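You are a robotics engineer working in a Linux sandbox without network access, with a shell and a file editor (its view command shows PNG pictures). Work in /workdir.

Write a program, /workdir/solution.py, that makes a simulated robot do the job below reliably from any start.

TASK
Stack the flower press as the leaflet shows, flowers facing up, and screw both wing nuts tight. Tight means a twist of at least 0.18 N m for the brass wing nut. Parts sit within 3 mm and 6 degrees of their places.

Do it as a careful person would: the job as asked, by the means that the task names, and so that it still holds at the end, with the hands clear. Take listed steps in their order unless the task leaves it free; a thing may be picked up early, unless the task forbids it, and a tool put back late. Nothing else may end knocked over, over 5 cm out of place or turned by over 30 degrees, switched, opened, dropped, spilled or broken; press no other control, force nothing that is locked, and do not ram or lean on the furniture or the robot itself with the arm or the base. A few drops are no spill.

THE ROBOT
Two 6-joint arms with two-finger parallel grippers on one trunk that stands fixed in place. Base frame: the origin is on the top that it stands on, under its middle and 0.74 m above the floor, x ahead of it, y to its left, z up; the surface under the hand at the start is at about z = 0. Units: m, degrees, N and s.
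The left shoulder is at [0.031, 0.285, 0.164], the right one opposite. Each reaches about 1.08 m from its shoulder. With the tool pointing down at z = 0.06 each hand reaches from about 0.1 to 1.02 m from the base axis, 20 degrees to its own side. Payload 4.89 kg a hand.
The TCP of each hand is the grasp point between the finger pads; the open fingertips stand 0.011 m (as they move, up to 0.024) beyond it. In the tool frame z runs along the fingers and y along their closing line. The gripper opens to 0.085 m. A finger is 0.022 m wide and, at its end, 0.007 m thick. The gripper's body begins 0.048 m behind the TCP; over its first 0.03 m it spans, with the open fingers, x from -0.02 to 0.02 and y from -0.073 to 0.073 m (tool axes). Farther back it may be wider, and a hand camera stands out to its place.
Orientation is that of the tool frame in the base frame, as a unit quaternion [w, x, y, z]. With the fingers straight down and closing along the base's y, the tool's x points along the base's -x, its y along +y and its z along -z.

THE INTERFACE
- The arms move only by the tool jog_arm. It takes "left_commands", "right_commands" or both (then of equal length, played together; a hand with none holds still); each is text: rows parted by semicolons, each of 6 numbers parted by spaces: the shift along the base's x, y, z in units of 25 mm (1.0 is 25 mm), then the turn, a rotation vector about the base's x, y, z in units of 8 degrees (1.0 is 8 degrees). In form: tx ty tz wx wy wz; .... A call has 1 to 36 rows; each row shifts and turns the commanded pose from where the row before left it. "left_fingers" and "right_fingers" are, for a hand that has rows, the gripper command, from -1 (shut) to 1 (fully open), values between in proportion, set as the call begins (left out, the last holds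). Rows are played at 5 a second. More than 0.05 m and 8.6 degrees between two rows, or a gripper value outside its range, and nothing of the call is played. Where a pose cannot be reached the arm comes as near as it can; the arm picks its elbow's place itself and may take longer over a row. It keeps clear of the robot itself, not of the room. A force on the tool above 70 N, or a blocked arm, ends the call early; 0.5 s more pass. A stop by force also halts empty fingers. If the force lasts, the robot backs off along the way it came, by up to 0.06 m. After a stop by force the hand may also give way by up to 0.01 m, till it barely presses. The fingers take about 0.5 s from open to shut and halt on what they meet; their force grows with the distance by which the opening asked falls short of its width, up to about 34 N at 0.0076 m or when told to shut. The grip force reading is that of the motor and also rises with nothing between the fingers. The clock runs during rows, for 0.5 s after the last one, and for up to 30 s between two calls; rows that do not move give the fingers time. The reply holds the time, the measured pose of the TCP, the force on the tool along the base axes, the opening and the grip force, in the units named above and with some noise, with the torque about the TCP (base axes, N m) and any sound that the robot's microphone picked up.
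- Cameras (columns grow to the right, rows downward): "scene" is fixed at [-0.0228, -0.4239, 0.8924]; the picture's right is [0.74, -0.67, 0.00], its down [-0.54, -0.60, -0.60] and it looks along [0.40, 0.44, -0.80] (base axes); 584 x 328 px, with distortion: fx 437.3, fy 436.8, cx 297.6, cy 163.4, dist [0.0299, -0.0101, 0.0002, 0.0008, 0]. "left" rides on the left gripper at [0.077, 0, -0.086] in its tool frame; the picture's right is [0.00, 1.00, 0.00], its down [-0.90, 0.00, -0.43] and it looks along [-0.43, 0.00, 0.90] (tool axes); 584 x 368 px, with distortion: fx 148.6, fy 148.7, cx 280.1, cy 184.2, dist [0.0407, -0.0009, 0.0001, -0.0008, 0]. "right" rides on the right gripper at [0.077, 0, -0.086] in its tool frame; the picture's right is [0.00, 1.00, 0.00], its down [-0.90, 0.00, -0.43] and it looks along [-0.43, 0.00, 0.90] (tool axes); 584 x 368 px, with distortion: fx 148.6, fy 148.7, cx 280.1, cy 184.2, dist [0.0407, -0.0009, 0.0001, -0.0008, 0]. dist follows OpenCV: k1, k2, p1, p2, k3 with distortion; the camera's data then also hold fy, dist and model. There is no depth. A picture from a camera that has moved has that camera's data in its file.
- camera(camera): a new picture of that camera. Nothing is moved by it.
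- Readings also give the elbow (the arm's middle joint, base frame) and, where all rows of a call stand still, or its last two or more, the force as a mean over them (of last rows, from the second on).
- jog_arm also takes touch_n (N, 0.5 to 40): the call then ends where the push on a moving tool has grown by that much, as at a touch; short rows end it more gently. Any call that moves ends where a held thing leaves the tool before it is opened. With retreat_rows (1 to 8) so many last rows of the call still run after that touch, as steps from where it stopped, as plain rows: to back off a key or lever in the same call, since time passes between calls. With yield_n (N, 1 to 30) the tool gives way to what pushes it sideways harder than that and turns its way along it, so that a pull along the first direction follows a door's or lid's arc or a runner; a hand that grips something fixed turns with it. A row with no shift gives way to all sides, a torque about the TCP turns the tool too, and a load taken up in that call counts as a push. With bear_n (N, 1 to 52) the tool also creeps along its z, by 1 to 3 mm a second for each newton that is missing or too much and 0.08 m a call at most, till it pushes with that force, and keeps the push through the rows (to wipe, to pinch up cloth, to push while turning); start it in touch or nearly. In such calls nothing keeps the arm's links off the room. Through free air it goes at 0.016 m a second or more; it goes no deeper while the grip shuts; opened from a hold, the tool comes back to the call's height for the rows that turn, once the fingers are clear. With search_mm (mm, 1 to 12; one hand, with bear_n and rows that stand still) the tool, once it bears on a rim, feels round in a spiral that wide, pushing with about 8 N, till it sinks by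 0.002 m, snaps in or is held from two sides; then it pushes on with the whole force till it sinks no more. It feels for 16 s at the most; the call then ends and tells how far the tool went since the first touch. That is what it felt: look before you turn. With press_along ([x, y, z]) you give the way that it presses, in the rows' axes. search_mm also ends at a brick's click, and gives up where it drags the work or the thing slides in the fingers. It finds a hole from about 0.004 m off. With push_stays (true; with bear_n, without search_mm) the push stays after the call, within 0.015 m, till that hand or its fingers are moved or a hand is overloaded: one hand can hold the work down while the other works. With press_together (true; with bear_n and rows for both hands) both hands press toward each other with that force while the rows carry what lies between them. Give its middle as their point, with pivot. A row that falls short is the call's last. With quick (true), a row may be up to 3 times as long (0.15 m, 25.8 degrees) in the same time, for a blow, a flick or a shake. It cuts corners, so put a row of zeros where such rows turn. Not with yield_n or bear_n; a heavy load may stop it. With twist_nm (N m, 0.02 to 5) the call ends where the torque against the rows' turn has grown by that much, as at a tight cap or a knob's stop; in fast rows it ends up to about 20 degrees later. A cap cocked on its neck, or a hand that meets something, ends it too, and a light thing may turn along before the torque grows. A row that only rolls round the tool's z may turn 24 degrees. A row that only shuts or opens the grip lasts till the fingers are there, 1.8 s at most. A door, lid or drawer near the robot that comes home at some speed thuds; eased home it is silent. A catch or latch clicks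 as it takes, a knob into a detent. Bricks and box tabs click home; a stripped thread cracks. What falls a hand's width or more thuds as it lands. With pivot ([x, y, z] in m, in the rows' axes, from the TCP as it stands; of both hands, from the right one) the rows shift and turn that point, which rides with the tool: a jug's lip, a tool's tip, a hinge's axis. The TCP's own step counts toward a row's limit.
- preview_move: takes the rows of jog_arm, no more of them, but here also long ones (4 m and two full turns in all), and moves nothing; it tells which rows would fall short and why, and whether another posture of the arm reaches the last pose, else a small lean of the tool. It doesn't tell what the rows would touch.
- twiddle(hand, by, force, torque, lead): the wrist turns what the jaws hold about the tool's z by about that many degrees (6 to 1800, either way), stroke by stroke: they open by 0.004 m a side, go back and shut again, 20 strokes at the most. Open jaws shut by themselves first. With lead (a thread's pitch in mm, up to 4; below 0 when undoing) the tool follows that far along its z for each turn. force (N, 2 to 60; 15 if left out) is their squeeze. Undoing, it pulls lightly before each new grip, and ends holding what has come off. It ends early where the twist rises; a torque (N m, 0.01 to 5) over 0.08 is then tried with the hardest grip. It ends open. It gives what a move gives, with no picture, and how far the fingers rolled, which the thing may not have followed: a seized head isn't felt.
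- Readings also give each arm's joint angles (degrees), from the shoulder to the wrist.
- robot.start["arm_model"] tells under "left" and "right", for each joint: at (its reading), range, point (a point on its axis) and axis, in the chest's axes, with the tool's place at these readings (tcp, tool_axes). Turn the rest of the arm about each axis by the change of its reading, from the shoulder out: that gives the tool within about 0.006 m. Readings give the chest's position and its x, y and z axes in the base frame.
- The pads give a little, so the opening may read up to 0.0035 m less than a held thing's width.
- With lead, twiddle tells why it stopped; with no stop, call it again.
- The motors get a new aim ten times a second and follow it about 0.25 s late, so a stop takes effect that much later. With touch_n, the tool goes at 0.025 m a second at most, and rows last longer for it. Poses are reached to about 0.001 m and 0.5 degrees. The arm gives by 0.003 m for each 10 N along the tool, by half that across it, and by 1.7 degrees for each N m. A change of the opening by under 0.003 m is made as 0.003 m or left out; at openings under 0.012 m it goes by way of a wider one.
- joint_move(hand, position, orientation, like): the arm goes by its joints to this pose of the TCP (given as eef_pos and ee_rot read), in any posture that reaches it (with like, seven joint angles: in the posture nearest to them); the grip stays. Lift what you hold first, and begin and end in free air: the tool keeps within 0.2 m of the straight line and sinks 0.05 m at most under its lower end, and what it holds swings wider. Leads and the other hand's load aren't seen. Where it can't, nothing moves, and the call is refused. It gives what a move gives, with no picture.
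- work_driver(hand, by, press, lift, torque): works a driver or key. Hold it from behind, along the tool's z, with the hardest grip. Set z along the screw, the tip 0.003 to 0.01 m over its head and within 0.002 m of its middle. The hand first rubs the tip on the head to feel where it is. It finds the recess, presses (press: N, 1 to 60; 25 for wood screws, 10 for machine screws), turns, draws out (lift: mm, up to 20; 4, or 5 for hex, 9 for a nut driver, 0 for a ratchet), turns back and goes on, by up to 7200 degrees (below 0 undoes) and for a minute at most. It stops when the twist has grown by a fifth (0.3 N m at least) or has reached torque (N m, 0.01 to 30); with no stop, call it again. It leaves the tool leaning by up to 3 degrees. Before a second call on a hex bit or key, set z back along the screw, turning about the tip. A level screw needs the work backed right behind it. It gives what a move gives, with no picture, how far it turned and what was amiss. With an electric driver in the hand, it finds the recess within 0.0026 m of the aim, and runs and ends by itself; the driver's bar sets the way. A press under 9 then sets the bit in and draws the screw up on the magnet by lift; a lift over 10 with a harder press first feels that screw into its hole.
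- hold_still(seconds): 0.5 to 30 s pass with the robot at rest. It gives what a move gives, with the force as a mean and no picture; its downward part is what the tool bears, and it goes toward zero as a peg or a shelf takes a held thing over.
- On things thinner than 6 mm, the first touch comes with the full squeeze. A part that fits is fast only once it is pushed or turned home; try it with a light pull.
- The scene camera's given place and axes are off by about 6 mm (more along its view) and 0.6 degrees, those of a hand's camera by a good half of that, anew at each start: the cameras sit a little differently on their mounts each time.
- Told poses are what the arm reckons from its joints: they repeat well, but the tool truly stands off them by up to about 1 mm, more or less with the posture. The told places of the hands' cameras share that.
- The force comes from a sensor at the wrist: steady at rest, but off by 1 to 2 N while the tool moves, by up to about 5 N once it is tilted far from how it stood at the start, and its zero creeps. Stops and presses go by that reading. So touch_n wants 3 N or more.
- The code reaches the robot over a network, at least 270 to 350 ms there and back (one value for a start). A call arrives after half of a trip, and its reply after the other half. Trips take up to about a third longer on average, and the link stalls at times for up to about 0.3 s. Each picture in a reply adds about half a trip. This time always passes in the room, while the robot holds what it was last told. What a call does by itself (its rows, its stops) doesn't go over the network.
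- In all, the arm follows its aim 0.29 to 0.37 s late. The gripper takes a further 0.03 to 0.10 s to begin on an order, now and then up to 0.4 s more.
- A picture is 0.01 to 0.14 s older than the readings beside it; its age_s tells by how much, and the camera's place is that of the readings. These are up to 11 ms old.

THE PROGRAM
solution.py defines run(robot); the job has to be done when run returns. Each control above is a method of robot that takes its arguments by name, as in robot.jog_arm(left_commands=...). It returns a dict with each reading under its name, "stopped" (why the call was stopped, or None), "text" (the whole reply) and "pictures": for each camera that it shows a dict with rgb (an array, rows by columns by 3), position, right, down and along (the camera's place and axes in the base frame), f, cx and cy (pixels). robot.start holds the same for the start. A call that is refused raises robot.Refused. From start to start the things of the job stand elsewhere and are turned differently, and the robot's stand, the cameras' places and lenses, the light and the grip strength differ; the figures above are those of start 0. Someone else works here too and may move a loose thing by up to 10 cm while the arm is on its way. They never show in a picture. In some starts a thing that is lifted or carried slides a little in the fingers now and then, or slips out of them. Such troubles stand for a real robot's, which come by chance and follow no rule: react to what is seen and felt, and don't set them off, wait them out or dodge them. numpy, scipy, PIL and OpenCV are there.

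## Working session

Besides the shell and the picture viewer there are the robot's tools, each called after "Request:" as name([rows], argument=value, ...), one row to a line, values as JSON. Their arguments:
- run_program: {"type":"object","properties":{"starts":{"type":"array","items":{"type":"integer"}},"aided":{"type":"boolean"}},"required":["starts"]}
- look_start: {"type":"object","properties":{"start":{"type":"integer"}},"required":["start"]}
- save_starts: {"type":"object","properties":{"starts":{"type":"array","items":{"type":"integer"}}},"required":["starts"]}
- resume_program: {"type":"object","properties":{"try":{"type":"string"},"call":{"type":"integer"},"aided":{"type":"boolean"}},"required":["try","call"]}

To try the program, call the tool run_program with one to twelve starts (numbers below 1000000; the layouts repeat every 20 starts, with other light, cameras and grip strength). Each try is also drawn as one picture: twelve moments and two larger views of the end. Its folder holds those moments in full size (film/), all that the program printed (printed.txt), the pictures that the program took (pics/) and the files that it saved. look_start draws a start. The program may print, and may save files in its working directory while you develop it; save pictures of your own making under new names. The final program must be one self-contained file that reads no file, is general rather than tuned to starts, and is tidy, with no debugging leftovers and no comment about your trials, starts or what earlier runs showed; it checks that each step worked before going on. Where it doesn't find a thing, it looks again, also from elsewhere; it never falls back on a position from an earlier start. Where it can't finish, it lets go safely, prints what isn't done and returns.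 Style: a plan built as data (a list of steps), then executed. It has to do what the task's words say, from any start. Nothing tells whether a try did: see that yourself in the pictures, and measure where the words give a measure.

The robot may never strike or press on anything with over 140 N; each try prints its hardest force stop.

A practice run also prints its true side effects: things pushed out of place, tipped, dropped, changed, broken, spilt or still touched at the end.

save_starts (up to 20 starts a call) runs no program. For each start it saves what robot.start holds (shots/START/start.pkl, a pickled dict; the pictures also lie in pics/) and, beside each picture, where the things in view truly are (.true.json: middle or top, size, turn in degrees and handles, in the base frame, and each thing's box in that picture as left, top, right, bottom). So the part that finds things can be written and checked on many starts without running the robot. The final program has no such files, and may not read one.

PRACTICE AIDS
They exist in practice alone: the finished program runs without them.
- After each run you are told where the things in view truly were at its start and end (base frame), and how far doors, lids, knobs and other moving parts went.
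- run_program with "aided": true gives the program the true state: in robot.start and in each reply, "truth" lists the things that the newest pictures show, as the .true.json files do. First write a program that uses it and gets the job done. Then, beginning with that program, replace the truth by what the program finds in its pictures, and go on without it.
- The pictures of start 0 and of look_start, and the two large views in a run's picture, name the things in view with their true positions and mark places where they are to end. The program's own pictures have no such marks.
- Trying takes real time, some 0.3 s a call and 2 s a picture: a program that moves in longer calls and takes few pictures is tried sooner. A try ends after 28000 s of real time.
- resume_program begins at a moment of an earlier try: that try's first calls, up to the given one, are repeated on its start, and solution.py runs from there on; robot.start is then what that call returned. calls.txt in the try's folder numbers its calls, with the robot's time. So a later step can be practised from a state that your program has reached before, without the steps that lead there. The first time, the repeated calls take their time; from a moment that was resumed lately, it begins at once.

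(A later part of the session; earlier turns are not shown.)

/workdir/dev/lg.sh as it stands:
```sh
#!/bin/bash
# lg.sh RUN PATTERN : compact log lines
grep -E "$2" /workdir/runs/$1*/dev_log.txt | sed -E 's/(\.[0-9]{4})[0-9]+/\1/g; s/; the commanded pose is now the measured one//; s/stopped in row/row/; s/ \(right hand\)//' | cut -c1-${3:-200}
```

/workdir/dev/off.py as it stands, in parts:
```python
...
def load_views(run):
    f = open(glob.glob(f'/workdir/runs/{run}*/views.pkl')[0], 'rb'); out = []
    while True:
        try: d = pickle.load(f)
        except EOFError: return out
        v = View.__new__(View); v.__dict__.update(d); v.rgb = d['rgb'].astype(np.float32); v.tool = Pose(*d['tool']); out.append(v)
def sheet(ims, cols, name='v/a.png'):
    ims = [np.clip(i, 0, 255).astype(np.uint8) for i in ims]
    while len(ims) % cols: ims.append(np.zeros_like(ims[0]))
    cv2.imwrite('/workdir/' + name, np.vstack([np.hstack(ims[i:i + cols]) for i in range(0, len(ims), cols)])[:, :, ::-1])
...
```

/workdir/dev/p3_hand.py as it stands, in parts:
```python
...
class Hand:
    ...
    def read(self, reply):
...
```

```bash
cd /workdir; sed -n 1,330p dev/p4_task.py
```

```text
@dataclass(frozen=True)
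class Plate:
    name: str
    tint: tuple
    thickness: float
    printed: bool = True


WOOD = (0.19, 0.28)
BASE = Plate("base", WOOD, 16 * MM, printed=False)
YELLOW = Plate("yellow pad", (0.11, 0.60), 8 * MM)
PINK = Plate("pink pad", (0.31, -0.11), 8 * MM)
BLUE = Plate("blue pad", (-0.175, -0.185), 8 * MM)
WHITE = Plate("white pad", (0.02, 0.04), 8 * MM, printed=False)
TOP = Plate("wooden top", WOOD, 12 * MM)
LAYERS = (YELLOW, PINK, BLUE, WHITE, TOP)  # the leaflet's order, from the base up

TIGHT = 0.28  # N m, well over the 0.18 that is asked for
TRAVEL_HEIGHT, CARRYING_HEIGHT = 0.135, 0.17
CLEAR_OF_WINGS = 46 * MM
SQUEEZE = 8.5 * MM  # an opening that falls this far short of a thing's width gives the full grip
PARKING = downward(0.45, 0.24, 0.62)
SURVEYS = (((0.38, -0.17, 0.24, 0), (0.38, 0.05, 0.24, 0), (0.38, 0.27, 0.24, 0)),
           ((0.32, 0.25, 0.27, -40), (0.28, 0.03, 0.27, 0), (0.32, -0.2, 0.27, 40)),
           ((0.30, -0.12, 0.26, 150), (0.34, 0.05, 0.28, 90), (0.30, 0.22, 0.26, 190)))
AROUND_BASE = ((0.05, 0.06, 0.14, 0), (0.08, 0, 0.13, 90), (0, 0.17, 0.13, 90),
               (0.02, -0.06, 0.15, 170), (0.04, -0.1, 0.13, 0), (0, -0.17, 0.13, -90),
               (0.08, 0, 0.13, -90))


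def shows(plate, view, pose):
    """Which side of this plate the face at a pose is: "front", "back" or None."""
    colour, printed = face_of(view, pose)
    log("   face", plate.name, colour, printed)
    if colour is None or min(LAYERS, key=lambda other: tint_distance(colour, other.tint)).tint != plate.tint:
        return None
    return "front" if printed == plate.printed else "back" if plate.printed else None


@dataclass
class Sighting:
    """The pose of a plate's upper face, which side of it that is, and the views that show it."""
    pose: Pose
    side: str
    views: list


class Job:
    """What is known of the scene, and the steps that change it. Each step begins by looking,
    so that it can be taken again after a trouble."""

    def __init__(self, robot):
        self.hand, self.idle = Hand(robot, "right"), Hand(robot, "left")
        self.bench = None
        self.overview = []
        self.places, self.homes = {}, {}
        self.stacked = [BASE]
        self.press_in_doubt = False
        self.bolts = []
        self.turned = {}  # by how many degrees the nut on each bolt has been screwed down
        self.brass = []
        self.loose_nut = None
        self.taken_from = None
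        self.failed = []  # grasps that have come to nothing since the last good one

    @property
    def stack_top(self):
        return BOARD_TOP + sum(plate.thickness for plate in self.stacked)

    # Getting about.

    def travel(self, target, height=TRAVEL_HEIGHT, **options):
        """Goes up, across and down, and turns the hand only well away from the leaflet."""
        here, height = self.hand.pose, max(height, target.p[2])
        up, down = here.at_height(max(height, here.p[2])), target.at_height(height)
        across = [self.bench.off_leaflet(pose) for pose in (up, down)] if self.bench else []
        self.hand.move(up, *across, down, target, **options)

    def look_from(self, pose, **options):
        self.travel(pose, **options)
        self.hand.rest()
        return self.hand.look()

    def surveys(self):
        """Sets of views of the whole work area, each from other places than the one before."""
        for stations in SURVEYS:
            yield [self.look_from(downward(*station), opening=FULL_OPENING) for station in stations]

    def choose(self, grasps):
        """The best untried grasp for which the wrist has the range and the hand has the room."""
        best = None
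        for grasp in grasps:
            if best and grasp.cost >= best.cost:
                break
            fitted = self.bench.fitted(grasp)
            if fitted and self.hand.can_roll_to(grasp.pose) and not any(map(grasp.resembles, self.failed)):
                best = best if best and best.cost <= fitted.cost else fitted
        if best is None:
            self.failed.clear()
            raise Trouble("there is no room for the fingers")
        return best

    def take(self, grasp):
        """Feels the way to a grasp from just behind it, and shuts the jaws."""
        hand = self.hand
        self.failed.append(grasp)
        hand.settle(grasp.pose.advanced(-15 * MM), 0.5 * MM)
        touched = hand.feel(grasp.pose.advanced(grasp.grounded * 4 * MM).p - hand.pose.p)
        log("   felt", touched, grasp.pose.to_local(hand.pose.p) / MM)
        if touched and grasp.pose.to_local(hand.pose.p)[2] < -2.5 * MM:
            raise Trouble("the fingers met something on their way down")
        if touched:  # grounded fingers press a little, so that they cannot ride up on a wing
            hand.shift((1.5 if grasp.grounded else -2) * MM * grasp.pose.R[:, 2])
        elif not grasp.grounded:
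            hand.settle(grasp.pose, 0.5 * MM)
        hand.grip(grasp.width - SQUEEZE)
        log("   took", grasp.width, hand.opening, grasp.grounded, grasp.pose.to_local(hand.pose.p) / MM, hand.force)
        if not hand.holds or not grasp.width - 5.5 * MM < hand.opening < grasp.opening - 6 * MM:
            raise Trouble("the jaws did not close on the part as expected")
        self.failed.clear()
        self.taken_from = hand.pose

    def let_go(self, opening):
        """Opens the jaws and lifts them off what they held."""
        self.taken_from = None
        self.hand.grip(opening)
        self.hand.move(self.hand.pose.shifted(22 * MM * Z))

    def recover(self):
        """Puts down what the hand holds where it was taken from, and raises the hand."""
        hand = self.hand
        hand.rest()
        if self.taken_from and hand.holds:
            origin, self.taken_from = self.taken_from, None
            self.travel(origin.shifted(15 * MM * Z), height=CARRYING_HEIGHT)
            hand.feel(-15 * MM * Z)
        self.taken_from = None
        hand.grip(hand.opening + 12 * MM)
        hand.move(hand.pose.at_height(max(hand.pose.p[2], TRAVEL_HEIGHT + 15 * MM)))

    # Finding out where things are.

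    def make_room(self):
        for hand, pose in ((self.idle, PARKING), (self.hand, downward(0.38, -0.17, 0.32))):
            hand.move(hand.pose.at_height(max(hand.pose.p[2], 0.36)), pose, opening=FULL_OPENING)

    def plates_seen(self, views, chart, plate, height):
        """Where the views show a plate whose upper face is at about a height, best first."""
        fits = []
        for guess in chart.plates(np.array(plate.tint), 3):
            view = min(views, key=lambda view: np.linalg.norm(view.camera().p - guess.p))
            pose, share = fit_plate([view], guess.at_height(height), plate.thickness, LEVEL)
            log("  candidate", plate.name, pose, share)
            on_leaflet = self.bench and self.bench.on_leaflet(pose)
            if share > 0.4 and not on_leaflet and shows(plate, view, pose) == "front":
                fits.append((share, pose))
        return [pose for _, pose in sorted(fits, key=lambda fit: -fit[0])]

    def find_parts(self):
        for self.overview in self.surveys():
            chart = Map(self.overview, RISER_TOP + 8 * MM)
            for plate in (BASE, *LAYERS):
                height = (BOARD_TOP if plate is BASE else RISER_TOP) + plate.thickness
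                seen = self.plates_seen(self.overview, chart, plate, height)
                if not seen:
                    break
                self.places[plate] = seen[0].at_height(height)
                self.bench = Bench(self.places[BASE])
            else:
                return
        raise Trouble(f"the {plate.name} is not in sight")

    def calibrate_camera(self):
        x, y, _ = self.places[BASE].p
        views = [self.look_from(downward(x + dx, y + dy, z, yaw), height=z)
                 for dx, dy, z, yaw in AROUND_BASE]
        plates = [(self.places[plate], plate.thickness) for plate in LAYERS]
        poses, misfit = calibrate(views, plates, self.hand.mount)
        log("mount", self.hand.mount * 1000, misfit)
        if misfit > 0.3:
            self.hand.mount[:] = 0
            self.find_parts()
            raise Trouble("the camera's views do not agree")
        self.homes = dict(zip(LAYERS, poses))
        self.places.update(self.homes)
        self.overview += views
        base, _ = fit_plate(views, self.places[BASE], BASE.thickness, LEVEL, use=~ON_HOLE)
        self.place_press(base)

    def place_press(self, pose):
        """Notes where the press stands, given the pose of one of its layers."""
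        base = flat_pose(*pose.p[:2], BOARD_TOP + BASE.thickness, 90 + wrap(pose.yaw - 90, 180))
        self.places[BASE] = base
        self.bolts = list(base.at_height(BOLT_TOP).to_world(np.outer((-1, 1), HOLE_OFFSET * X)))
        self.bench.blocks["press"] = base.at_height(self.stack_top), (PLATE_LENGTH, PLATE_WIDTH)
        for k, bolt in enumerate(self.bolts):
            self.bench.blocks["bolt", k] = Pose(bolt), (10 * MM, 10 * MM)

    def find_press_if_in_doubt(self):
        if self.press_in_doubt:
            self.press_in_doubt = False
            self.place_press(self.sight_plate(self.stacked[-1]).pose)

    def view_of_bolt(self, place, turned=0):
        pose = self.hand.over(place, 0.115, self.places[BASE].yaw + turned)
        return self.look_from(pose, height=0.12, opening=FULL_OPENING)

    def measure_bolt(self, guess):
        """A bolt's tip, from two opposite sides so that the camera's errors cancel."""
        tips = [bolt_tip(self.view_of_bolt(guess, turned), guess) for turned in (0, -180)]
        log("bolt", tips)
        if any(tip is None for tip in tips) or np.linalg.norm(tips[0] - tips[1]) > 2.5 * MM:
            self.press_in_doubt = True
            raise Trouble("a bolt's tip cannot be made out")
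        return np.mean(tips, axis=0)

    def map_bench(self):
        self.find_press_if_in_doubt()
        one, other = (self.measure_bolt(guess) for guess in self.bolts)
        if abs(np.linalg.norm(other - one) - 2 * HOLE_OFFSET) > 1.5 * MM:
            raise Trouble("the bolts are not as far apart as the holes")
        base = Pose((one + other) / 2, turn(Z, heading(other - one)))
        self.bench = Bench(base)
        self.place_press(base)
        self.bench.leaflet = find_leaflet(self.overview, self.bench.edge)
        self.bench.blocks["cleats"] = self.places[BASE], (PLATE_LENGTH, PLATE_WIDTH + 20 * MM)
        for plate, side in itertools.product(LAYERS, (-1, 1)):
            riser = self.places[plate].at_height(RISER_TOP) @ Pose(side * RISER_OFFSET * X)
            self.bench.blocks[plate, side] = riser, RISER_SIZE
            self.bench.blocks[plate] = self.places[plate], (PLATE_LENGTH, PLATE_WIDTH)
        log("STATE", self.hand.mount * 1000, self.bolts, self.places[BASE])

    # Stacking.

    def plate_guesses(self, plate):
        yield self.places[plate]
        for views in self.surveys():
            yield from PlateSearch(views, plate.tint, self.bench.board).anywhere()

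    def levelled(self, plate, pose):
        """A plate's measured pose, put right if it plainly lies flat on something known."""
        for level in (self.stack_top, RISER_TOP, BOARD_TOP, 0):
            if pose.tilt < 2.5 and abs(pose.p[2] - plate.thickness - level) < 2.5 * MM:
                return flat_pose(*pose.p[:2], level + plate.thickness, pose.yaw)
        return pose

    def view_of_plate(self, place, turned=0):
        height = max(TRAVEL_HEIGHT, place.p[2] + 75 * MM)
        pose = downward(*place.p[:2], height, 60 + wrap(place.yaw - 60, 180) + turned)
        return self.look_from(self.bench.off_leaflet(pose), opening=PLATE_WIDTH + 10 * MM)

    def sight_plate(self, plate):
        """Looks at a plate from several sides, and searches for it if it is not where it was."""
        for guess in itertools.filterfalse(self.bench.on_leaflet, self.plate_guesses(plate)):
            views = [self.view_of_plate(guess, turned) for turned in (-70, 0)]
            pose, share = fit_plate(views, guess, plate.thickness, FREE)
            log("sight", plate.name, pose, share)
            if share < 0.85 or pose.tilt > 3:
                views.append(self.view_of_plate(guess, 80))
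                pose, share = PlateSearch(views, plate.tint, self.bench.board).near(guess, plate.thickness)
                log("sight+", plate.name, pose, pose.R[:, 2], share, plate_truth(self.hand.robot, plate))
            side = shows(plate, max(views, key=lambda view: view.facing(pose)), pose)
            if share > 0.6 and side and not self.bench.on_leaflet(pose):
                self.places[plate] = self.levelled(plate, pose)
                return Sighting(self.places[plate], side, views)
        raise Trouble(f"the {plate.name} is not in sight")

    def pick_plate(self, plate, sighting, grasp):
        """Takes a plate squarely across its long edges. Returns its pose in the tool frame."""
        pose = sighting.pose
        close = self.look_from(grasp.pose.advanced(-15 * MM).shifted(15 * MM * Z))
        _, share = fit_plate([close], pose, plate.thickness, FREE, reaches=(4 * MM, 1.5 * MM, MM))
        seen, _ = fit_plate([*sighting.views, close], pose, plate.thickness, FREE)
        log("close", seen, share)
        if share < 0.6 or np.linalg.norm(seen.p - pose.p) > 4 * MM:
            raise Trouble(f"the {plate.name} is no longer where it was")
        seen = self.levelled(plate, seen)
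        self.take(replace(grasp, pose=seen @ pose.inverse() @ grasp.pose))
        held = Pose(self.hand.pose.to_local(seen.p) * [1, 0, 1], DOWN)
        self.unthread(held)
        return held

    def unthread(self, held):
        """If a hole of the held plate is on a bolt, levels the plate so that it cannot jam there."""
        pose, holes = self.hand.pose @ held, np.outer((-1, 1), HOLE_OFFSET * X)
        for hole, bolt in itertools.product(holes, self.bolts):
            place = pose.to_world(hole)
            if np.linalg.norm((place - bolt)[:2]) < 6 * MM:
                level = flat_pose(*place[:2], pose.to_world(holes)[:, 2].max() + 3 * MM, pose.yaw)
                self.hand.move(level @ Pose(-hole) @ held.inverse(), stride=8 * MM)
                log("unthreaded", self.hand.force)
                return

    def put_back(self, plate, sighting, grasp):
        """Takes a plate that lies awkwardly as best it can, and lays it on its risers again."""
        hand, thickness = self.hand, plate.thickness
        held = grasp.pose.inverse() @ sighting.pose
        if grasp.width == thickness:
            held = squared_up(held, Z, held.inverse().to_world(15 * MM * Z) * Y - thickness / 2 * Z)
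            held = held if sighting.side == "front" else other_face(held, thickness)
        opening = grasp.opening + 6 * MM
        tools = (pose @ held.inverse() for pose in touchdowns(self.homes[plate], thickness))
        tool = next((tool for tool in tools if hand.can_roll_to(tool) and tool.tilt > 134
                     and self.bench.clearance(tool.to_world(hand_points(opening)), 2 * MM).min() > 0), None)
        if tool is None:
            self.failed.append(grasp)
            raise Trouble(f"there is no room to lay the {plate.name} down")
        log("put back", grasp.width, grasp.opening, held, lean_and_yaw(grasp.pose.R), grasp.pose.p, grasp.grounded, "to", lean_and_yaw(tool.R), tool @ held)
        self.travel(grasp.pose.advanced(-45 * MM), opening=grasp.opening)
        hand.move(grasp.pose.advanced(-15 * MM), touch_n=5)
        self.take(grasp)
        self.unthread(held)
        self.travel(tool.shifted(15 * MM * Z), height=CARRYING_HEIGHT)
        hand.feel(-22 * MM * Z, force=3)
        log("laid", hand.stopped, (hand.pose.p - tool.p) / MM, hand.opening, hand.force)
        self.taken_from, self.places[plate] = None, self.homes[plate]
        hand.grip(opening)
        hand.move(hand.pose.advanced(-40 * MM), stride=10 * MM)

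    def turn_over(self, plate, held):
        """The idle hand takes the held plate by its end, rolls it over and hands it back."""
        hand, other = self.hand, self.idle
        face = flat_pose(self.bench.board.p[0], -0.03, 0.18, 90) @ Pose(np.zeros(3), turn(Y, -45))
        giving = face @ held.inverse()
        reach = PLATE_LENGTH / 2 - 28 * MM + tip_reach(PLATE_WIDTH)
        taking = face @ Pose(np.array([reach, 0, -plate.thickness / 2]), turn(Y, -90))
        rolled = taking @ Pose(np.zeros(3), turn(Z, 180))
        wide, tight = PLATE_WIDTH + 20 * MM, PLATE_WIDTH - SQUEEZE
```

```bash
cd /workdir; sed -n 330,640p dev/p4_task.py; cat dev/p5_run.py
```

```text
        wide, tight = PLATE_WIDTH + 20 * MM, PLATE_WIDTH - SQUEEZE
        self.travel(giving, height=0.2)
        try:
            other.move(taking.advanced(-0.15), taking.advanced(-45 * MM), opening=wide)
            other.move(taking, touch_n=6)
            other.grip(tight)
            log("handover", other.opening, other.force, hand.force, other.wrist)
            if not other.holds:
                raise Trouble(f"the other hand did not get the {plate.name}")
            hand.grip(wide)
            hand.move(giving.advanced(-60 * MM))
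            other.move(rolled)
            seen, share = fit_plate([hand.look()], face, plate.thickness, FREE)
            log("rolled", face.to_local(seen.p) / MM, to_rotvec(face.R.T @ seen.R), share)
            giving = (seen if share > 0.5 else face) @ held.inverse().advanced(MM)
            hand.move(giving.advanced(-20 * MM))
            hand.move(giving, touch_n=6)
            hand.grip(tight)
            log("handback", hand.opening, other.force, hand.force, other.wrist)
        finally:
            other.grip(wide)
            other.move(other.pose.advanced(-0.15), PARKING)

    def fetch_plate(self, plate):
        """Gets a plate into the hand, square and front up. Returns its pose in the tool frame."""
        self.bench.blocks.pop(plate, None)
        for _ in range(3):
            sighting = self.sight_plate(plate)
            grasp = self.choose(plate_grasps(sighting.pose, plate.thickness))
            if grasp.square:
                held = self.pick_plate(plate, sighting, grasp)
                if sighting.side == "back":
                    self.turn_over(plate, held)
                return held
            self.put_back(plate, sighting, grasp)
        raise Trouble(f"the {plate.name} cannot be taken squarely")

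    def hover_plate(self, plate, held, seat):
        """Brings the plate over the bolts, allowing for how it is seen to lie in the fingers."""
        hover = seat.at_height(BOLT_TOP + plate.thickness + 14 * MM)
        for _ in range(4):
            pose = hover @ held.inverse()
            view = self.look_from(pose, height=pose.p[2] + 6 * MM)
            seen, share = fit_plate([view], view.tool @ held, plate.thickness, FREE)
            now = view.tool.inverse() @ seen
            slid, pitch = now.p - held.p, to_rotvec(now.R @ held.R.T)[1]
            log("held", slid / MM, to_rotvec(now.R @ held.R.T), share, self.hand.opening)
            if share < 0.5 or not self.hand.holds:
                break
            if abs(pitch) < 4 and abs(slid[2]) < 6 * MM:
                return held.shifted(slid[0] * X)
            held = Pose(now.p * [1, 0, 1], turn(Y, pitch) @ held.R)
        raise Trouble(f"the {plate.name} is not held as it should be")

    def lower_plate(self, plate, held, seat):
        hand = self.hand
        on_tips = seat.at_height(BOLT_TOP + plate.thickness) @ held.inverse()
        end = (seat @ held.inverse()).p[2]
        hand.settle(on_tips.shifted(5 * MM * Z))
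        log("settled", (hand.pose.p - on_tips.p) / MM, to_rotvec(hand.pose.R @ on_tips.R.T))
        touched = hand.feel((end - 8 * MM - hand.pose.p[2]) * Z, force=5)
        log("down", touched, (hand.pose.p - on_tips.at_height(end).p) / MM, hand.force, hand.torque)
        if hand.pose.p[2] > end + 5 * MM:
            hand.jog([np.zeros(6)] * 3, bear_n=8, search_mm=4)
            log("searched", (hand.pose.p - on_tips.at_height(end).p) / MM, hand.force, hand.torque)
        if not touched or hand.pose.p[2] > on_tips.p[2] - 10 * MM:
            self.press_in_doubt = True
            raise Trouble(f"the {plate.name} does not go over the bolts")
        self.let_go(PLATE_WIDTH + 10 * MM)
        self.places[plate] = seat

    def lies_on(self, plate, seat):
        """Whether a plate is seen to lie flat and face up in its place on the stack."""
        if np.linalg.norm(self.places[plate].p - seat.p) > 10 * MM:
            return False
        view = self.view_of_plate(seat)
        pose, share = fit_plate([view], seat, plate.thickness, RESTING, (4 * MM, 1.5 * MM, MM), ~ON_HOLE)
        log("lies on", (pose.p - seat.p) / MM, pose.yaw, share)
        in_place = np.linalg.norm(pose.p - seat.p) < 2.5 * MM and abs(pose.yaw - seat.yaw) < 3
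        return share > 0.75 and in_place and shows(plate, view, pose) == "front"

    def stack(self, plate):
        self.find_press_if_in_doubt()
        seat = self.places[BASE].at_height(self.stack_top + plate.thickness)
        if not self.lies_on(plate, seat):
            self.lower_plate(plate, self.hover_plate(plate, self.fetch_plate(plate), seat), seat)
            if not self.lies_on(plate, seat):
                raise Trouble(f"the {plate.name} does not lie flat on the stack")
        self.stacked.append(plate)
        self.place_press(seat)

    # The wing nuts.

    def nut_guesses(self):
        if self.loose_nut is not None:
            yield self.loose_nut
        for views in self.surveys():
            self.bench.mark_nuts([])
            spots = Map(views, 7 * MM, self.bench).brass_spots()
            self.brass = [spot for spot in spots if self.bench.leaflet.to_local(spot)[0] < 0 and all(
                np.linalg.norm(spot - self.bolts[k]) > 35 * MM for k in self.turned)]
            self.brass.sort(key=lambda spot: self.bench.leaflet.to_local(spot)[0])
            log("brass", spots, self.brass)
            while self.brass:
                yield self.brass.pop(0)

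    def sight_nut(self):
        """The pose of a loose nut, from three sides; searches for one if there is need."""
        for guess in self.nut_guesses():
            height = max(0.11, guess[2] + 50 * MM)
            poses = [downward(*guess[:2], height, self.bench.board.yaw + yaw) for yaw in (70, 0, -70)]
            views = [self.look_from(self.bench.off_leaflet(pose), height=height, opening=FULL_OPENING)
                     for pose in poses]
            nut, overlap = find_nut(views, guess)
            log("nut", nut and nutinfo(nut), overlap, nut_truth(self.hand.robot))
            if overlap > 0.66 and self.bench.leaflet.to_local(nut.p)[0] < 5 * MM:
                self.loose_nut = nut.to_world(NUT_MIDDLE)
                self.bench.mark_nuts([])
                nut = self.bench.settled(nut)
                self.brass = [spot for spot in self.brass if spot[2] < self.stack_top
                              and np.linalg.norm(spot - self.loose_nut) > 25 * MM]
                self.bench.mark_nuts(self.brass)
                return nut
        raise Trouble("no loose wing nut is in sight")

    def pick_nut(self, nut):
        """Takes a nut as best it can. Returns its pose in the tool frame, and whether the
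        opening bears that pose out."""
        grasp = self.choose(nut_grasps(nut))
        log("grasp", grasp.width, lean_and_yaw(grasp.pose.R), grasp.pose.p, grasp.grounded)
        view = self.look_from(grasp.pose.advanced(-15 * MM).shifted(10 * MM * Z),
                              opening=max(grasp.opening, 36 * MM))
        seen, overlap = fit_nut([Patch(view, nut.to_world(NUT_MIDDLE))], nut, RESTING)
        log("close", (seen.p - nut.p) / MM, nut_angle(seen, nut), overlap)
        if overlap < 0.55 or np.linalg.norm(seen.p - nut.p) > 3 * MM:
            raise Trouble("the nut is no longer where it was")
        self.hand.grip(grasp.opening)
        self.take(grasp)
        line = X if grasp.width > 32 * MM else Z if grasp.width > 17 * MM else Y
        held = squared_up(self.hand.pose.inverse() @ nut, line, 9.3 * MM * Z)
        return held, abs(self.hand.opening - grasp.width) < 2.5 * MM

    def nut_in_hand(self, held):
        """How the nut is seen to lie in the fingers."""
        self.hand.rest()
        view = self.hand.look()
        expected = view.tool @ held
        seen, overlap = fit_nut([Patch(view, expected.to_world(NUT_MIDDLE))], expected, IN_HAND)
        seen = view.tool.inverse() @ seen
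        log("in hand", (seen.to_world(NUT_MIDDLE) - held.to_world(NUT_MIDDLE)) / MM, to_rotvec(seen.R @ held.R.T), overlap, self.hand.opening, nut_truth(self.hand.robot))
        if overlap < 0.45:
            raise Trouble("the nut is not held as it should be")
        return seen

    def set_down(self, held, axes, place):
        """Sets the held nut down at a place, with the tool in an orientation."""
        hand = self.hand
        nut = Pose(np.zeros(3), axes) @ held
        offset = np.append(nut.to_world(NUT_MIDDLE / 2)[:2], nut.to_world(NUT_POINTS)[:, 2].min())
        pose = Pose(place - offset, axes)
        self.travel(downward(*pose.p[:2], 0.15, lean_and_yaw(axes)[1]))
        hand.move(pose.at_height(0.15), pose.shifted(12 * MM * Z))
        if not hand.holds:
            raise Trouble("the nut is no longer in the fingers")
        width = hand.opening
        hand.feel(pose.p - 4 * MM * Z - hand.pose.p, force=3)
        log("set down", hand.stopped, (hand.pose.p - pose.p) / MM, hand.opening, hand.force)
        self.let_go(width + 14 * MM)
        hand.move(hand.pose.at_height(0.15), downward(*hand.pose.p[:2], 0.15, hand.yaw))
        self.loose_nut = place + NUT_MIDDLE

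    def stand_up(self, held):
        """Stands the held nut on the press, near enough to its end for the hand to hang over."""
        base, axis = self.places[BASE], held.R[:, 2]
        place = base.at_height(self.stack_top).to_world(20 * MM * X)
        lean = turn(Y, min(angle_between(axis, -Z), MOST_LEAN)) @ DOWN @ turn(Z, -heading(axis))
        options = [turn(Z, base.yaw + way) @ lean for way in (-10, -50)]
        self.set_down(held, next(R for R in options if self.hand.can_roll_to(Pose(place, R))), place)

    def lay_down(self, held):
        """Lays the held nut on a free part of the board, with its wings toward the robot."""
        hand, board = self.hand, self.bench.board
        places = board.to_world([[0.06, y, 0] for y in (-0.13, 0.13, -0.22, 0.22)])
        place = min(places, key=lambda place: np.linalg.norm(place - hand.pose.p)
                    + sum(np.linalg.norm(place - spot) < 70 * MM for spot in self.brass))
        options = [turn(Z, yaw) @ hand.pose.R for yaw in range(0, 360, 15)]
        axes = min((R for R in options if hand.can_roll_to(Pose(place, R))),
                   key=lambda R: R @ held.R[:, 2] @ board.R[:, 0])
        self.set_down(held, axes, place)

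    def start_thread(self, k, held):
        """Sets the held nut on a bolt and gives it its first turn. Returns whether it took."""
        hand, bolt = self.hand, self.bolts[k]
        on_tip = downward(0, 0, 0, hand.free_yaw(bolt) + 150)
        on_tip = on_tip.shifted(bolt - on_tip.to_world(held.p))
        before = self.nut_in_hand(held)
        self.travel(on_tip.shifted(10 * MM * Z))
        slid = self.nut_in_hand(held).to_world(NUT_MIDDLE) - before.to_world(NUT_MIDDLE)
        if np.linalg.norm(slid) > 1.2 * MM:
            return False
        hand.settle(on_tip.shifted(2 * MM * Z))
        log("over bolt", (hand.pose.p - on_tip.p) / MM)
        hand.feel(-7 * MM * Z)
        log("on bolt", (hand.pose.p - on_tip.p) / MM, hand.force)
        if on_tip.p[2] - hand.pose.p[2] < MM:
            hand.jog([np.zeros(6)] * 3, bear_n=6, search_mm=4)
            log("searched", (hand.pose.p - on_tip.p) / MM, hand.force)
            if on_tip.p[2] - hand.pose.p[2] < MM:
                return False
        start = hand.yaw
        free = hand.roll(-300, stride=15, bear_n=5, twist_nm=0.2)
        log("first turn", free, start - hand.yaw, (hand.pose.p - on_tip.p) / MM, hand.force, hand.torque)
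        if not free:
            hand.roll(start - hand.yaw + 15, stride=15)
            return False
        self.turned[k], self.loose_nut = start - hand.yaw, None
        self.let_go(CLEAR_OF_WINGS)
        return True

    def nut_on(self, k):
        """The pose of the nut that sits on a bolt, or None."""
        left = max(BOLT_TOP - 2 * MM - THREAD_PITCH * self.turned.get(k, 0) / 360, self.stack_top)
        trials = [flat_pose(*self.bolts[k][:2], left, yaw) for yaw in range(0, 180, 10)]
        patch = Patch(self.view_of_bolt(self.bolts[k]), trials[0].to_world(NUT_MIDDLE))
        nut, overlap = fit_nut([patch], max(trials, key=patch.overlap), RESTING)
        log("on bolt?", k, (nut.p - self.bolts[k]) / MM, nut.yaw, overlap, nut_truth(self.hand.robot))
        return nut if overlap > 0.55 and np.linalg.norm(nut.p - trials[0].p) < 3 * MM else None

    def put_nut_on(self, k):
        """Brings a loose nut onto a bolt, changing the grip on it as often as that takes."""
        self.turned.pop(k, None)
        self.bolts[k] = self.measure_bolt(self.bolts[k])
        for _ in range(6):
            held, certain = self.pick_nut(self.sight_nut())
            by_boss = certain and 12 * MM < self.hand.opening < 16.5 * MM
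            straight = angle_between(held.R[:, 2], -Z) < 3 and abs(held.p[0]) < 2 * MM
            if by_boss and straight and self.start_thread(k, held):
                return
            (self.stand_up if certain and can_stand_up(held.R[:, 2]) else self.lay_down)(held)
        raise Trouble("the nut does not go onto its bolt")

    def last_degrees(self, zero):
        """Turns on in small steps until the nut is tight or the wrist's range ends. Returns the
        twist, if most of it is still there a moment later."""
        hand, twist = self.hand, 0.0
        while twist < TIGHT and hand.yaw > hand.free_yaw(hand.pose.p) - 155:
            hand.jog([[0, 0, 0, 0, 0, -5], np.zeros(6), np.zeros(6)])
            twist = hand.torque[2] - zero
            log("   creep", twist, hand.yaw, hand.opening)
            if twist >= TIGHT:
                hand.rest()
                log("   rested", hand.torque[2] - zero)
                twist = min(twist, 2 * (hand.torque[2] - zero))
        return twist

    def tighten(self, k, nut, seated):
        """Screws a nut down in half turns, with a new grip on its boss for each."""
        hand, wings = self.hand, nut.yaw
        middle = hand.free_yaw(nut.p)
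        height = self.stack_top + 3 * MM + tip_reach(2 * BOSS_RADIUS)
        for stroke in range(24):
            start = middle + 70 + wrap(wings - middle - 70, 180)
            pose = downward(*self.bolts[k][:2], height, start)
            if stroke == 0:
                self.travel(pose.at_height(0.125), height=0.125, opening=CLEAR_OF_WINGS)
                hand.move(pose, touch_n=5)
            else:
                hand.roll(start - hand.yaw, stride=22.5)
            hand.settle(pose, 0.9 * MM)
            zero = hand.torque[2]
            hand.grip(0)
            if not 11 * MM < hand.opening < 17 * MM:
                raise Trouble("the jaws did not close on the nut's boss")
            seated = seated or not hand.roll(middle - 25 - hand.yaw, sink=0.7 * THREAD_PITCH,
                                             stride=15, twist_nm=0.14)
            twist = self.last_degrees(zero) if seated else 0.0
            log("stroke", stroke, start - hand.yaw, (hand.pose.p - pose.p) / MM, hand.opening, hand.force, hand.torque[2] - zero)
            self.turned[k] += start - hand.yaw
            hand.grip(CLEAR_OF_WINGS)
            if twist >= TIGHT:
                hand.move(hand.pose.at_height(TRAVEL_HEIGHT))
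                print(f"nut {k + 1}: {twist:.2f} N m after {self.turned[k] / 360:.1f} turns")
                return
            wings, seated = hand.yaw, twist > 0.12
        raise Trouble("the nut turns without getting tight")

    def screw_on(self, k):
        self.find_press_if_in_doubt()
        nut = self.nut_on(k) if k in self.turned else None
        if nut is None:
            self.put_nut_on(k)
            nut = self.nut_on(k)
        if nut is None:
            raise Trouble("the nut did not stay on its bolt")
        self.bench.blocks["wings", k] = Pose(self.bolts[k] + 11 * MM * Z), (36 * MM, 36 * MM)
        self.tighten(k, nut, seated=False)

    def check_nut(self, k):
        """Sees that a nut is on its bolt and has run down far enough, and tries it again."""
        nut = self.nut_on(k)
        if nut is None or THREAD_PITCH * self.turned[k] / 360 < BOLT_TOP - self.stack_top - 4 * MM:
            raise Trouble("the nut is not down on the press")
        self.tighten(k, nut, seated=True)

    def withdraw(self):
        self.hand.move(self.hand.pose.at_height(0.26), opening=FULL_OPENING)


@dataclass
class Step:
    """A method of Job with its arguments."""
    name: str
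    action: Callable
    arguments: tuple = ()


PLAN = [
    Step("make room", Job.make_room),
    Step("find the parts", Job.find_parts),
    Step("calibrate the hand's camera", Job.calibrate_camera),
    Step("measure the bolts and the leaflet", Job.map_bench),
    *(Step(f"stack the {plate.name}", Job.stack, (plate,)) for plate in LAYERS),
    Step("screw the first wing nut tight", Job.screw_on, (0,)),
    Step("screw the second wing nut tight", Job.screw_on, (1,)),
    Step("check the second wing nut", Job.check_nut, (1,)),
    Step("check the first wing nut", Job.check_nut, (0,)),
    Step("take the hand away", Job.withdraw),
]
ATTEMPTS = 8


def succeeds(robot, name, action, *arguments):
    try:
        action(*arguments)
        return True
    except (Trouble, robot.Refused) as trouble:
        print(f"{name}: {trouble}")
        log("TROUBLE", name, trouble)
        return False


def execute(robot, job, plan):
    """Takes the steps in their order. Returns those that are left undone."""
    for index, step in enumerate(plan):
        for _ in range(ATTEMPTS):
            log("STEP", step.name, robot.clock)
            if succeeds(robot, step.name, step.action, job, *step.arguments):
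                break
            succeeds(robot, "let go safely", job.recover)
        else:
            return plan[index:]
    return []


def run(robot):
    undone = execute(robot, Job(robot), PLAN)
    print("Not done: " + "; ".join(step.name for step in undone) if undone else "Done.")
```

```bash
cd /workdir; cat dev/debug.py dev/full.py dev/x10.py dev/off.py dev/sub.py
```

```text
import pickle as _pickle, sys as _sys
_LOG = open('dev_log.txt', 'w'); _VIEWS = open('views.pkl', 'wb'); _N = [0, 0]
def _fmt(a):
    if isinstance(a, np.ndarray): return '[' + ' '.join('%.4f' % v if abs(v) < 1 else '%.2f' % v for v in a.ravel()) + ']'
    if isinstance(a, (float, np.floating)): return '%.4g' % a
    if isinstance(a, Pose): return 'P(%s yaw %.1f tilt %.1f)' % (_fmt(a.p), a.yaw, a.tilt)
    if isinstance(a, (list, tuple)): return '(' + ' '.join(_fmt(v) for v in a) + ')'
    return str(a)
def log(*a):
    _LOG.write('#%d ' % _N[0] + ' '.join(_fmt(v) for v in a) + '\n'); _LOG.flush()
class _Spy:
    def __init__(s, r): s._r = r; s.clock = 0; s.start = r.start; s.truth = r.start.get('truth')
    def __getattr__(s, n):
        f = getattr(s._r, n)
        if not callable(f) or isinstance(f, type): return f
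        def g(**k):
            _N[0] += 1
            r = f(**k)
            if 'truth' in r: s.truth = r['truth']
            if r.get('stopped') and 'as much as was asked' not in r['stopped']: log('  STOP', n, r['stopped'][:250])
            extra = [l for l in r['text'].split('\n') if not l.startswith(('left', 'right', 'chest', 'clock', 'taken', 'stopped', 'truth', 'every row', 'stops so far', 'head pan'))]
            if extra and n != 'preview_move': log('  TEXT', n, ' | '.join(extra)[:400])
            s.clock = r.get('clock', getattr(s, 'clock', 0))
            return r
        return g
_look = Hand.look
def _look2(self):
    v = _look(self)
    d = dict(v.__dict__); d['rgb'] = v.rgb.astype(np.uint8); d['tool'] = (v.tool.p, v.tool.R); d['mount'] = v.mount.copy()
    d['call'] = _N[0]; d['by'] = _sys._getframe(1).f_code.co_name + '<' + _sys._getframe(2).f_code.co_name; d['truth'] = getattr(self.robot, 'truth', None)
    _pickle.dump(d, _VIEWS); _VIEWS.flush()
    return v
Hand.look = _look2
def nut_truth(robot): return [(t['centre'], t['yaw'], t['tilt']) for t in (robot.truth or []) if 'nut' in t['name']]
def resumed(robot, mount, bolts, top):
    robot = _Spy(robot)
    if 'arm_model' not in robot.start:
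        robot.start = dict(robot.start, arm_model={'left': {'point': [[0.06, 0.42, 0]]}, 'right': {'point': [[0.06, -0.42, 0]]}})
    j = Job(robot); j.hand.mount[:] = np.array(mount) / 1000
    j.bolts = [np.array([*b, BOLT_TOP]) for b in bolts]; j.stack_top = top
    j.places[BASE] = flat_pose(*np.mean(j.bolts, axis=0)[:2], 0.027, heading(j.bolts[1] - j.bolts[0]))
    return robot, j
def nutinfo(p):
    return 'c %s axis head %.0f tilt %.1f roll %.1f span %.0f low %.1f' % (np.round(p.to_world(9.4*MM*Z)*1000, 1), heading(p.R[:,2]), p.tilt, math.degrees(math.asin(p.R[2,0])), p.yaw, p.to_world(NUT_POINTS)[:,2].min()*1000)

def _save_state(job, name):
    d = {k: v for k, v in job.__dict__.items() if k not in ('hand', 'idle', 'overview', 'failed')}
    def enc(o):
        if isinstance(o, Pose): return 'Pose(np.array(%r), np.array(%r))' % (o.p.round(6).tolist(), o.R.round(8).tolist())
        if isinstance(o, np.ndarray): return 'np.array(%r)' % o.round(7).tolist()
        if isinstance(o, Plate): return {BASE: 'BASE', YELLOW: 'YELLOW', PINK: 'PINK', BLUE: 'BLUE', WHITE: 'WHITE', TOP: 'TOP'}[o]
        if isinstance(o, Bench): return '_bench(%s)' % enc(o.__dict__)
        if isinstance(o, dict): return '{' + ','.join(enc(k) + ':' + enc(v) for k, v in o.items()) + '}'
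        if isinstance(o, tuple): return '(' + ''.join(enc(v) + ',' for v in o) + ')'
        if isinstance(o, list): return '[' + ','.join(enc(v) for v in o) + ']'
        if isinstance(o, np.floating): return repr(float(o))
        return repr(o)
    with open('states.txt', 'a') as f: f.write('%d\t%s\t%s\t%s\n' % (_N[0], name, enc(job.hand.mount), enc(d)))
def _bench(d):
    b = Bench.__new__(Bench); b.__dict__.update(d); return b
_succeeds = succeeds
def succeeds(robot, name, action, *a):
    if a and isinstance(a[0], Job):
        a[0].hand.rest(); _save_state(a[0], name)
    return _succeeds(robot, name, action, *a)
_run = run
def run(robot): _run(_Spy(robot))
def _resume(robot, call, name, mount, d):
    robot = _Spy(robot); _N[0] = call
    j = Job(robot); j.hand.mount[:] = mount; j.__dict__.update(d)
    j.homes = j.homes or dict(j.places)
    k = [s.name for s in PLAN].index(name)
    print([s.name for s in execute(robot, j, PLAN[k:])])
def plate_truth(robot, plate):
    key = 'top' if plate is TOP else plate.name.split()[0]
    return [(t['centre'], t['yaw'], t['tilt']) for t in (robot.truth or []) if key in t['name']]

_hover = Job.hover_plate; _drops = {}; _rng = []
def _hover2(self, plate, held, seat):
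    if not _rng: _rng.append(np.random.default_rng(int(abs(self.hand.mount[0]) * 1e9)))
    rng = _rng[0]
    if plate not in _drops: _drops[plate] = 1 + (rng.random() < 0.25)
    if _drops[plate]:
        _drops[plate] -= 1
        home = self.homes[plate].p
        f = rng.uniform(0.45 if plate is TOP else 0.3, 1.04)
        pose = seat.at_height(BOLT_TOP + plate.thickness + 20 * MM)
        pose = pose.shifted((home - seat.p) * [1, 1, 0] * (1 - f)) @ held.inverse()
        self.travel(pose, height=pose.p[2])
        self.taken_from = None
        self.hand.grip(62 * MM); self.hand.rest(); self.hand.look()
        log("DROP", plate.name, f, plate_truth(self.hand.robot, plate), self.places[BASE].p)
        raise Trouble("test drop")
    return _hover(self, plate, held, seat)
Job.hover_plate = _hover2
PLAN[:] = PLAN[:9]
ATTEMPTS = 6
import pickle, glob, time, sys
for _f in sorted(glob.glob('/workdir/dev/p[0-9]*.py')): exec(compile(open(_f).read(), _f, 'exec'))
np.set_printoptions(precision=2, suppress=True, linewidth=200)
def log(*a): print(*a)
def load_views(run):
    f = open(glob.glob(f'/workdir/runs/{run}*/views.pkl')[0], 'rb'); out = []
    while True:
        try: d = pickle.load(f)
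        except EOFError: return out
        v = View.__new__(View); v.__dict__.update(d); v.rgb = d['rgb'].astype(np.float32); v.tool = Pose(*d['tool']); out.append(v)
def sheet(ims, cols, name='v/a.png'):
    ims = [np.clip(i, 0, 255).astype(np.uint8) for i in ims]
    while len(ims) % cols: ims.append(np.zeros_like(ims[0]))
    cv2.imwrite('/workdir/' + name, np.vstack([np.hstack(ims[i:i + cols]) for i in range(0, len(ims), cols)])[:, :, ::-1])
def crop(v, point, h=40, k=4, polys=(), text=''):
    c = v.project(np.array(point)).round().astype(int); c = np.clip(c, 0, v.size - 1)
    im = cv2.copyMakeBorder(v.rgb, h, h, h, h, 0)[c[1]:c[1] + 2 * h, c[0]:c[0] + 2 * h]
    im = np.clip(cv2.resize(im, None, fx=k, fy=k, interpolation=cv2.INTER_CUBIC), 0, 255).astype(np.uint8)
    for p in polys: cv2.polylines(im, [cv2.convexHull((((v.project(p) - c + h) + .5) * k - .5).astype(np.float32)).round().astype(np.int32)], True, (0, 255, 255), 1)
    cv2.putText(im, text or str(getattr(v, 'call', '')), (3, 14), 0, 0.5, (255, 0, 0), 1)
    return im
def views004(s, side, tag):
    M = pickle.load(open('/workdir/dev/mounts.pkl', 'rb')); out = []
    for d in pickle.load(open(f'/workdir/runs/004_start{s}/log.pkl', 'rb')):
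        if d['side'] == side and d['tag'] == tag:
            v = View(d['pic'], d['p'], d['w'], M[s, side]); v.truth = d['truth']; out.append(v)
    return out
def nutcrop(v, pose, h=40, k=3, text=''):
    return crop(v, pose.to_world(NUT_MIDDLE), h, k, [pose.to_world(b) for b in NUT_BODIES], text)
def nutinfo(p):
    return 'c %s axis head %.0f tilt %.1f roll %.1f spanhead %.0f low %.1f' % (p.to_world(9.4*MM*Z)*1000, heading(p.R[:,2]), p.tilt, math.degrees(math.asin(p.R[2,0])), p.yaw, p.to_world(NUT_POINTS)[:,2].min()*1000)
def load_job(run, step, nth=0):
    class R0: start=pickle.load(open('/workdir/shots/0/start.pkl','rb'))
    def _bench(d):
        b = Bench.__new__(Bench); b.__dict__.update(d); return b
    r=[l.rstrip('\n').split('\t') for l in open(glob.glob(f'/workdir/runs/{run}*/states.txt')[0]) if step in l.split('\t')[1]][nth]
    j=Job(R0); j.hand.mount[:]=eval(r[2]); j.__dict__.update(eval(r[3],globals(),{'_bench':_bench}))
    if 'stack_top' in j.__dict__ and j.__dict__['stack_top']>0.07: j.stacked=[BASE,*LAYERS]
    return j
def sub(f, pairs):
    f='/workdir/dev/'+f
    s=open(f).read()
    for a,b in pairs:
        if isinstance(a,tuple):
            assert s.count(a[0])==1,(f,a,s.count(a[0]))
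            i=s.index(a[0]); k=s.index(a[1],i) if a[1] else len(s); s=s[:i]+b+s[k:]
        else:
            assert s.count(a)==1,(f,a,s.count(a)); s=s.replace(a,b)
    open(f,'w').write(s)
```

```bash
cd /workdir; for s in 80 83 87 92; do echo "== $s"; dev/lg.sh 019_start$s 'DROP|sight|patches|face|print|TROUBLE' 230 | tail -32 | head -20; done
```

```text
== 80
#202 sight pink pad P([0.3079 0.2812 0.0226] yaw 85.2 tilt 2.6) 0.172
#205 sight+ pink pad P([0.3084 0.2373 0.0140] yaw 94.6 tilt 12.8) [0.0795 0.2069 0.9751] 0 (((0.316 0.059 0.023) 90 162))
#205       print 0.2732
#205    face pink pad [71.99 73.52 72.91] True
#214    patches ()
#223    patches ()
#232    patches ()
#232 TROUBLE stack the pink pad the pink pad is not in sight
#242 sight pink pad P([0.3093 0.2793 0.0318] yaw 87.8 tilt 6.4) 0.1458
#245 sight+ pink pad P([0.3076 0.2372 0.0062] yaw 98.3 tilt 19.5) [0.0550 0.3289 0.9428] 0 (((0.316 0.059 0.023) 90 162))
#245       print 0.2829
#245    face pink pad [65.21 66.58 66.36] True
#254    patches ()
#263    patches ()
#272    patches ()
#272 TROUBLE stack the pink pad the pink pad is not in sight
#282 sight pink pad P([0.3079 0.2686 0.0286] yaw 92.9 tilt 6.0) 0.1394
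#285 sight+ pink pad P([0.3140 0.2377 0.0102] yaw 94.1 tilt 13.2) [0.0906 0.2102 0.9735] 0 (((0.316 0.059 0.023) 90 162))
#285       print 0.2634
#285    face pink pad [69.02 70.68 71.03] True
== 83
#176 sight pink pad P([0.3024 0.3312 0.0248] yaw 92.1 tilt 26.3) 0.1274
#179 sight+ pink pad P([0.3078 0.2896 0.0181] yaw 92.8 tilt 6.1) [0.0395 0.0980 0.9944] 0 (((0.317 0.11 0.02) -90 169))
#179       print 0.2683
#179    face pink pad [64.42 66.01 66.80] True
#188    patches ()
#197    patches ()
#206    patches ()
#206 TROUBLE stack the pink pad the pink pad is not in sight
#216 sight pink pad P([0.3063 0.3329 0.0256] yaw 88.9 tilt 3.5) 0.0542
#219 sight+ pink pad P([0.3018 0.2865 0.0159] yaw 98.7 tilt 6.0) [-0.0953 0.0440 0.9945] 0 (((0.317 0.11 0.02) -90 169))
#219       print 0.2732
#219    face pink pad [71.59 73.87 75.52] True
#228    patches ()
#237    patches ()
#246    patches ()
#246 TROUBLE stack the pink pad the pink pad is not in sight
#256 sight pink pad P([0.3065 0.3347 0.0345] yaw 94.7 tilt 4.7) 0.0875
#259 sight+ pink pad P([0.3093 0.2706 0.0126] yaw 94.3 tilt 14.0) [0.2320 -0.0673 0.9704] 0 (((0.317 0.11 0.02) -90 169))
#259       print 0.2878
#259    face pink pad [64.83 66.29 66.52] True
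== 87
#120 sight yellow pad P([0.2278 -0.1435 0.0341] yaw 90.3 tilt 7.2) 0.2
#123 sight+ yellow pad P([0.2206 -0.1713 -0.0003] yaw 99.7 tilt 38.2) [0.2887 0.5470 0.7858] 0 (((0.206 0.014 0.019) -90 170))
#123       print 0.2537
#123    face yellow pad [78.31 80.35 81.99] True
#132    patches ()
#141    patches ()
#150    patches ()
#150 TROUBLE stack the yellow pad the yellow pad is not in sight
#160 sight yellow pad P([0.2301 -0.1497 0.0253] yaw 92.0 tilt 6.8) 0.1856
#163 sight+ yellow pad P([0.2366 -0.1833 -0.0105] yaw 71.2 tilt 26.1) [0.4358 -0.0616 0.8979] 0 (((0.206 0.014 0.019) -90 170))
#163       print 0.1366
#163    face yellow pad [90.44 93.44 98.58] True
#172    patches ()
#181    patches ()
#190    patches ()
#190 TROUBLE stack the yellow pad the yellow pad is not in sight
#200 sight yellow pad P([0.2288 -0.1469 0.0247] yaw 88.2 tilt 5.7) 0.1313
#203 sight+ yellow pad P([0.2192 -0.1633 0.0126] yaw 89.6 tilt 29.1) [-0.0036 0.4866 0.8736] 0 (((0.206 0.014 0.019) -90 170))
#203       print 0.2244
#203    face yellow pad [76.80 78.30 79.97] True
== 92
#117 sight yellow pad P([0.2940 -0.1059 0.0338] yaw 89.7 tilt 17.9) 0.1894
#120 sight+ yellow pad P([0.2508 -0.0452 0.0191] yaw 89.2 tilt 0.0) [0.0002 -0.0005 1.0000] 0 (((0.251 -0.046 0.015) -91 180))
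#120       print 0
#120    face yellow pad [197.04 153.14 106.37] False
#129    patches ()
#138    patches ()
#147    patches ()
#147 TROUBLE stack the yellow pad the yellow pad is not in sight
#157 sight yellow pad P([0.2892 -0.1178 0.0477] yaw 89.7 tilt 10.9) 0.2231
#160 sight+ yellow pad P([0.2509 -0.0453 0.0190] yaw 89.3 tilt 0.2) [0.0002 -0.0032 1.0000] 0 (((0.251 -0.046 0.015) -91 180))
#160       print 0.0097
#160    face yellow pad [180.87 140.93 97.71] False
#169    patches ()
#178    patches ()
#187    patches ()
#187 TROUBLE stack the yellow pad the yellow pad is not in sight
#197 sight yellow pad P([0.2890 -0.0961 0.0452] yaw 83.4 tilt 27.0) 0.3
#200 sight+ yellow pad P([0.2507 -0.0453 0.0190] yaw 89.2 tilt 0.3) [-0.0044 -0.0030 1.0000] 0 (((0.251 -0.046 0.015) -91 180))
#200       print 0
#200    face yellow pad [180.47 140.38 97.38] False
```

```bash
cd /workdir; cat > /tmp/a.py <<'E'
exec(open('/workdir/dev/off.py').read())
ims=[]
for s,lo,hi in ((80,206,214),(83,180,188),(87,124,132),(92,115,121)):
    V=[v for v in load_views(f'019_start{s}') if lo<=v.call<=hi]
    print(s,[v.call for v in V])
    ims+= [V[0].rgb, V[1].rgb]
sheet(ims,2)
E
python3 /tmp/a.py
```

```text
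80 [208, 211, 214]
83 [182, 185, 188]
87 [126, 129, 132]
92 [117, 120]
```

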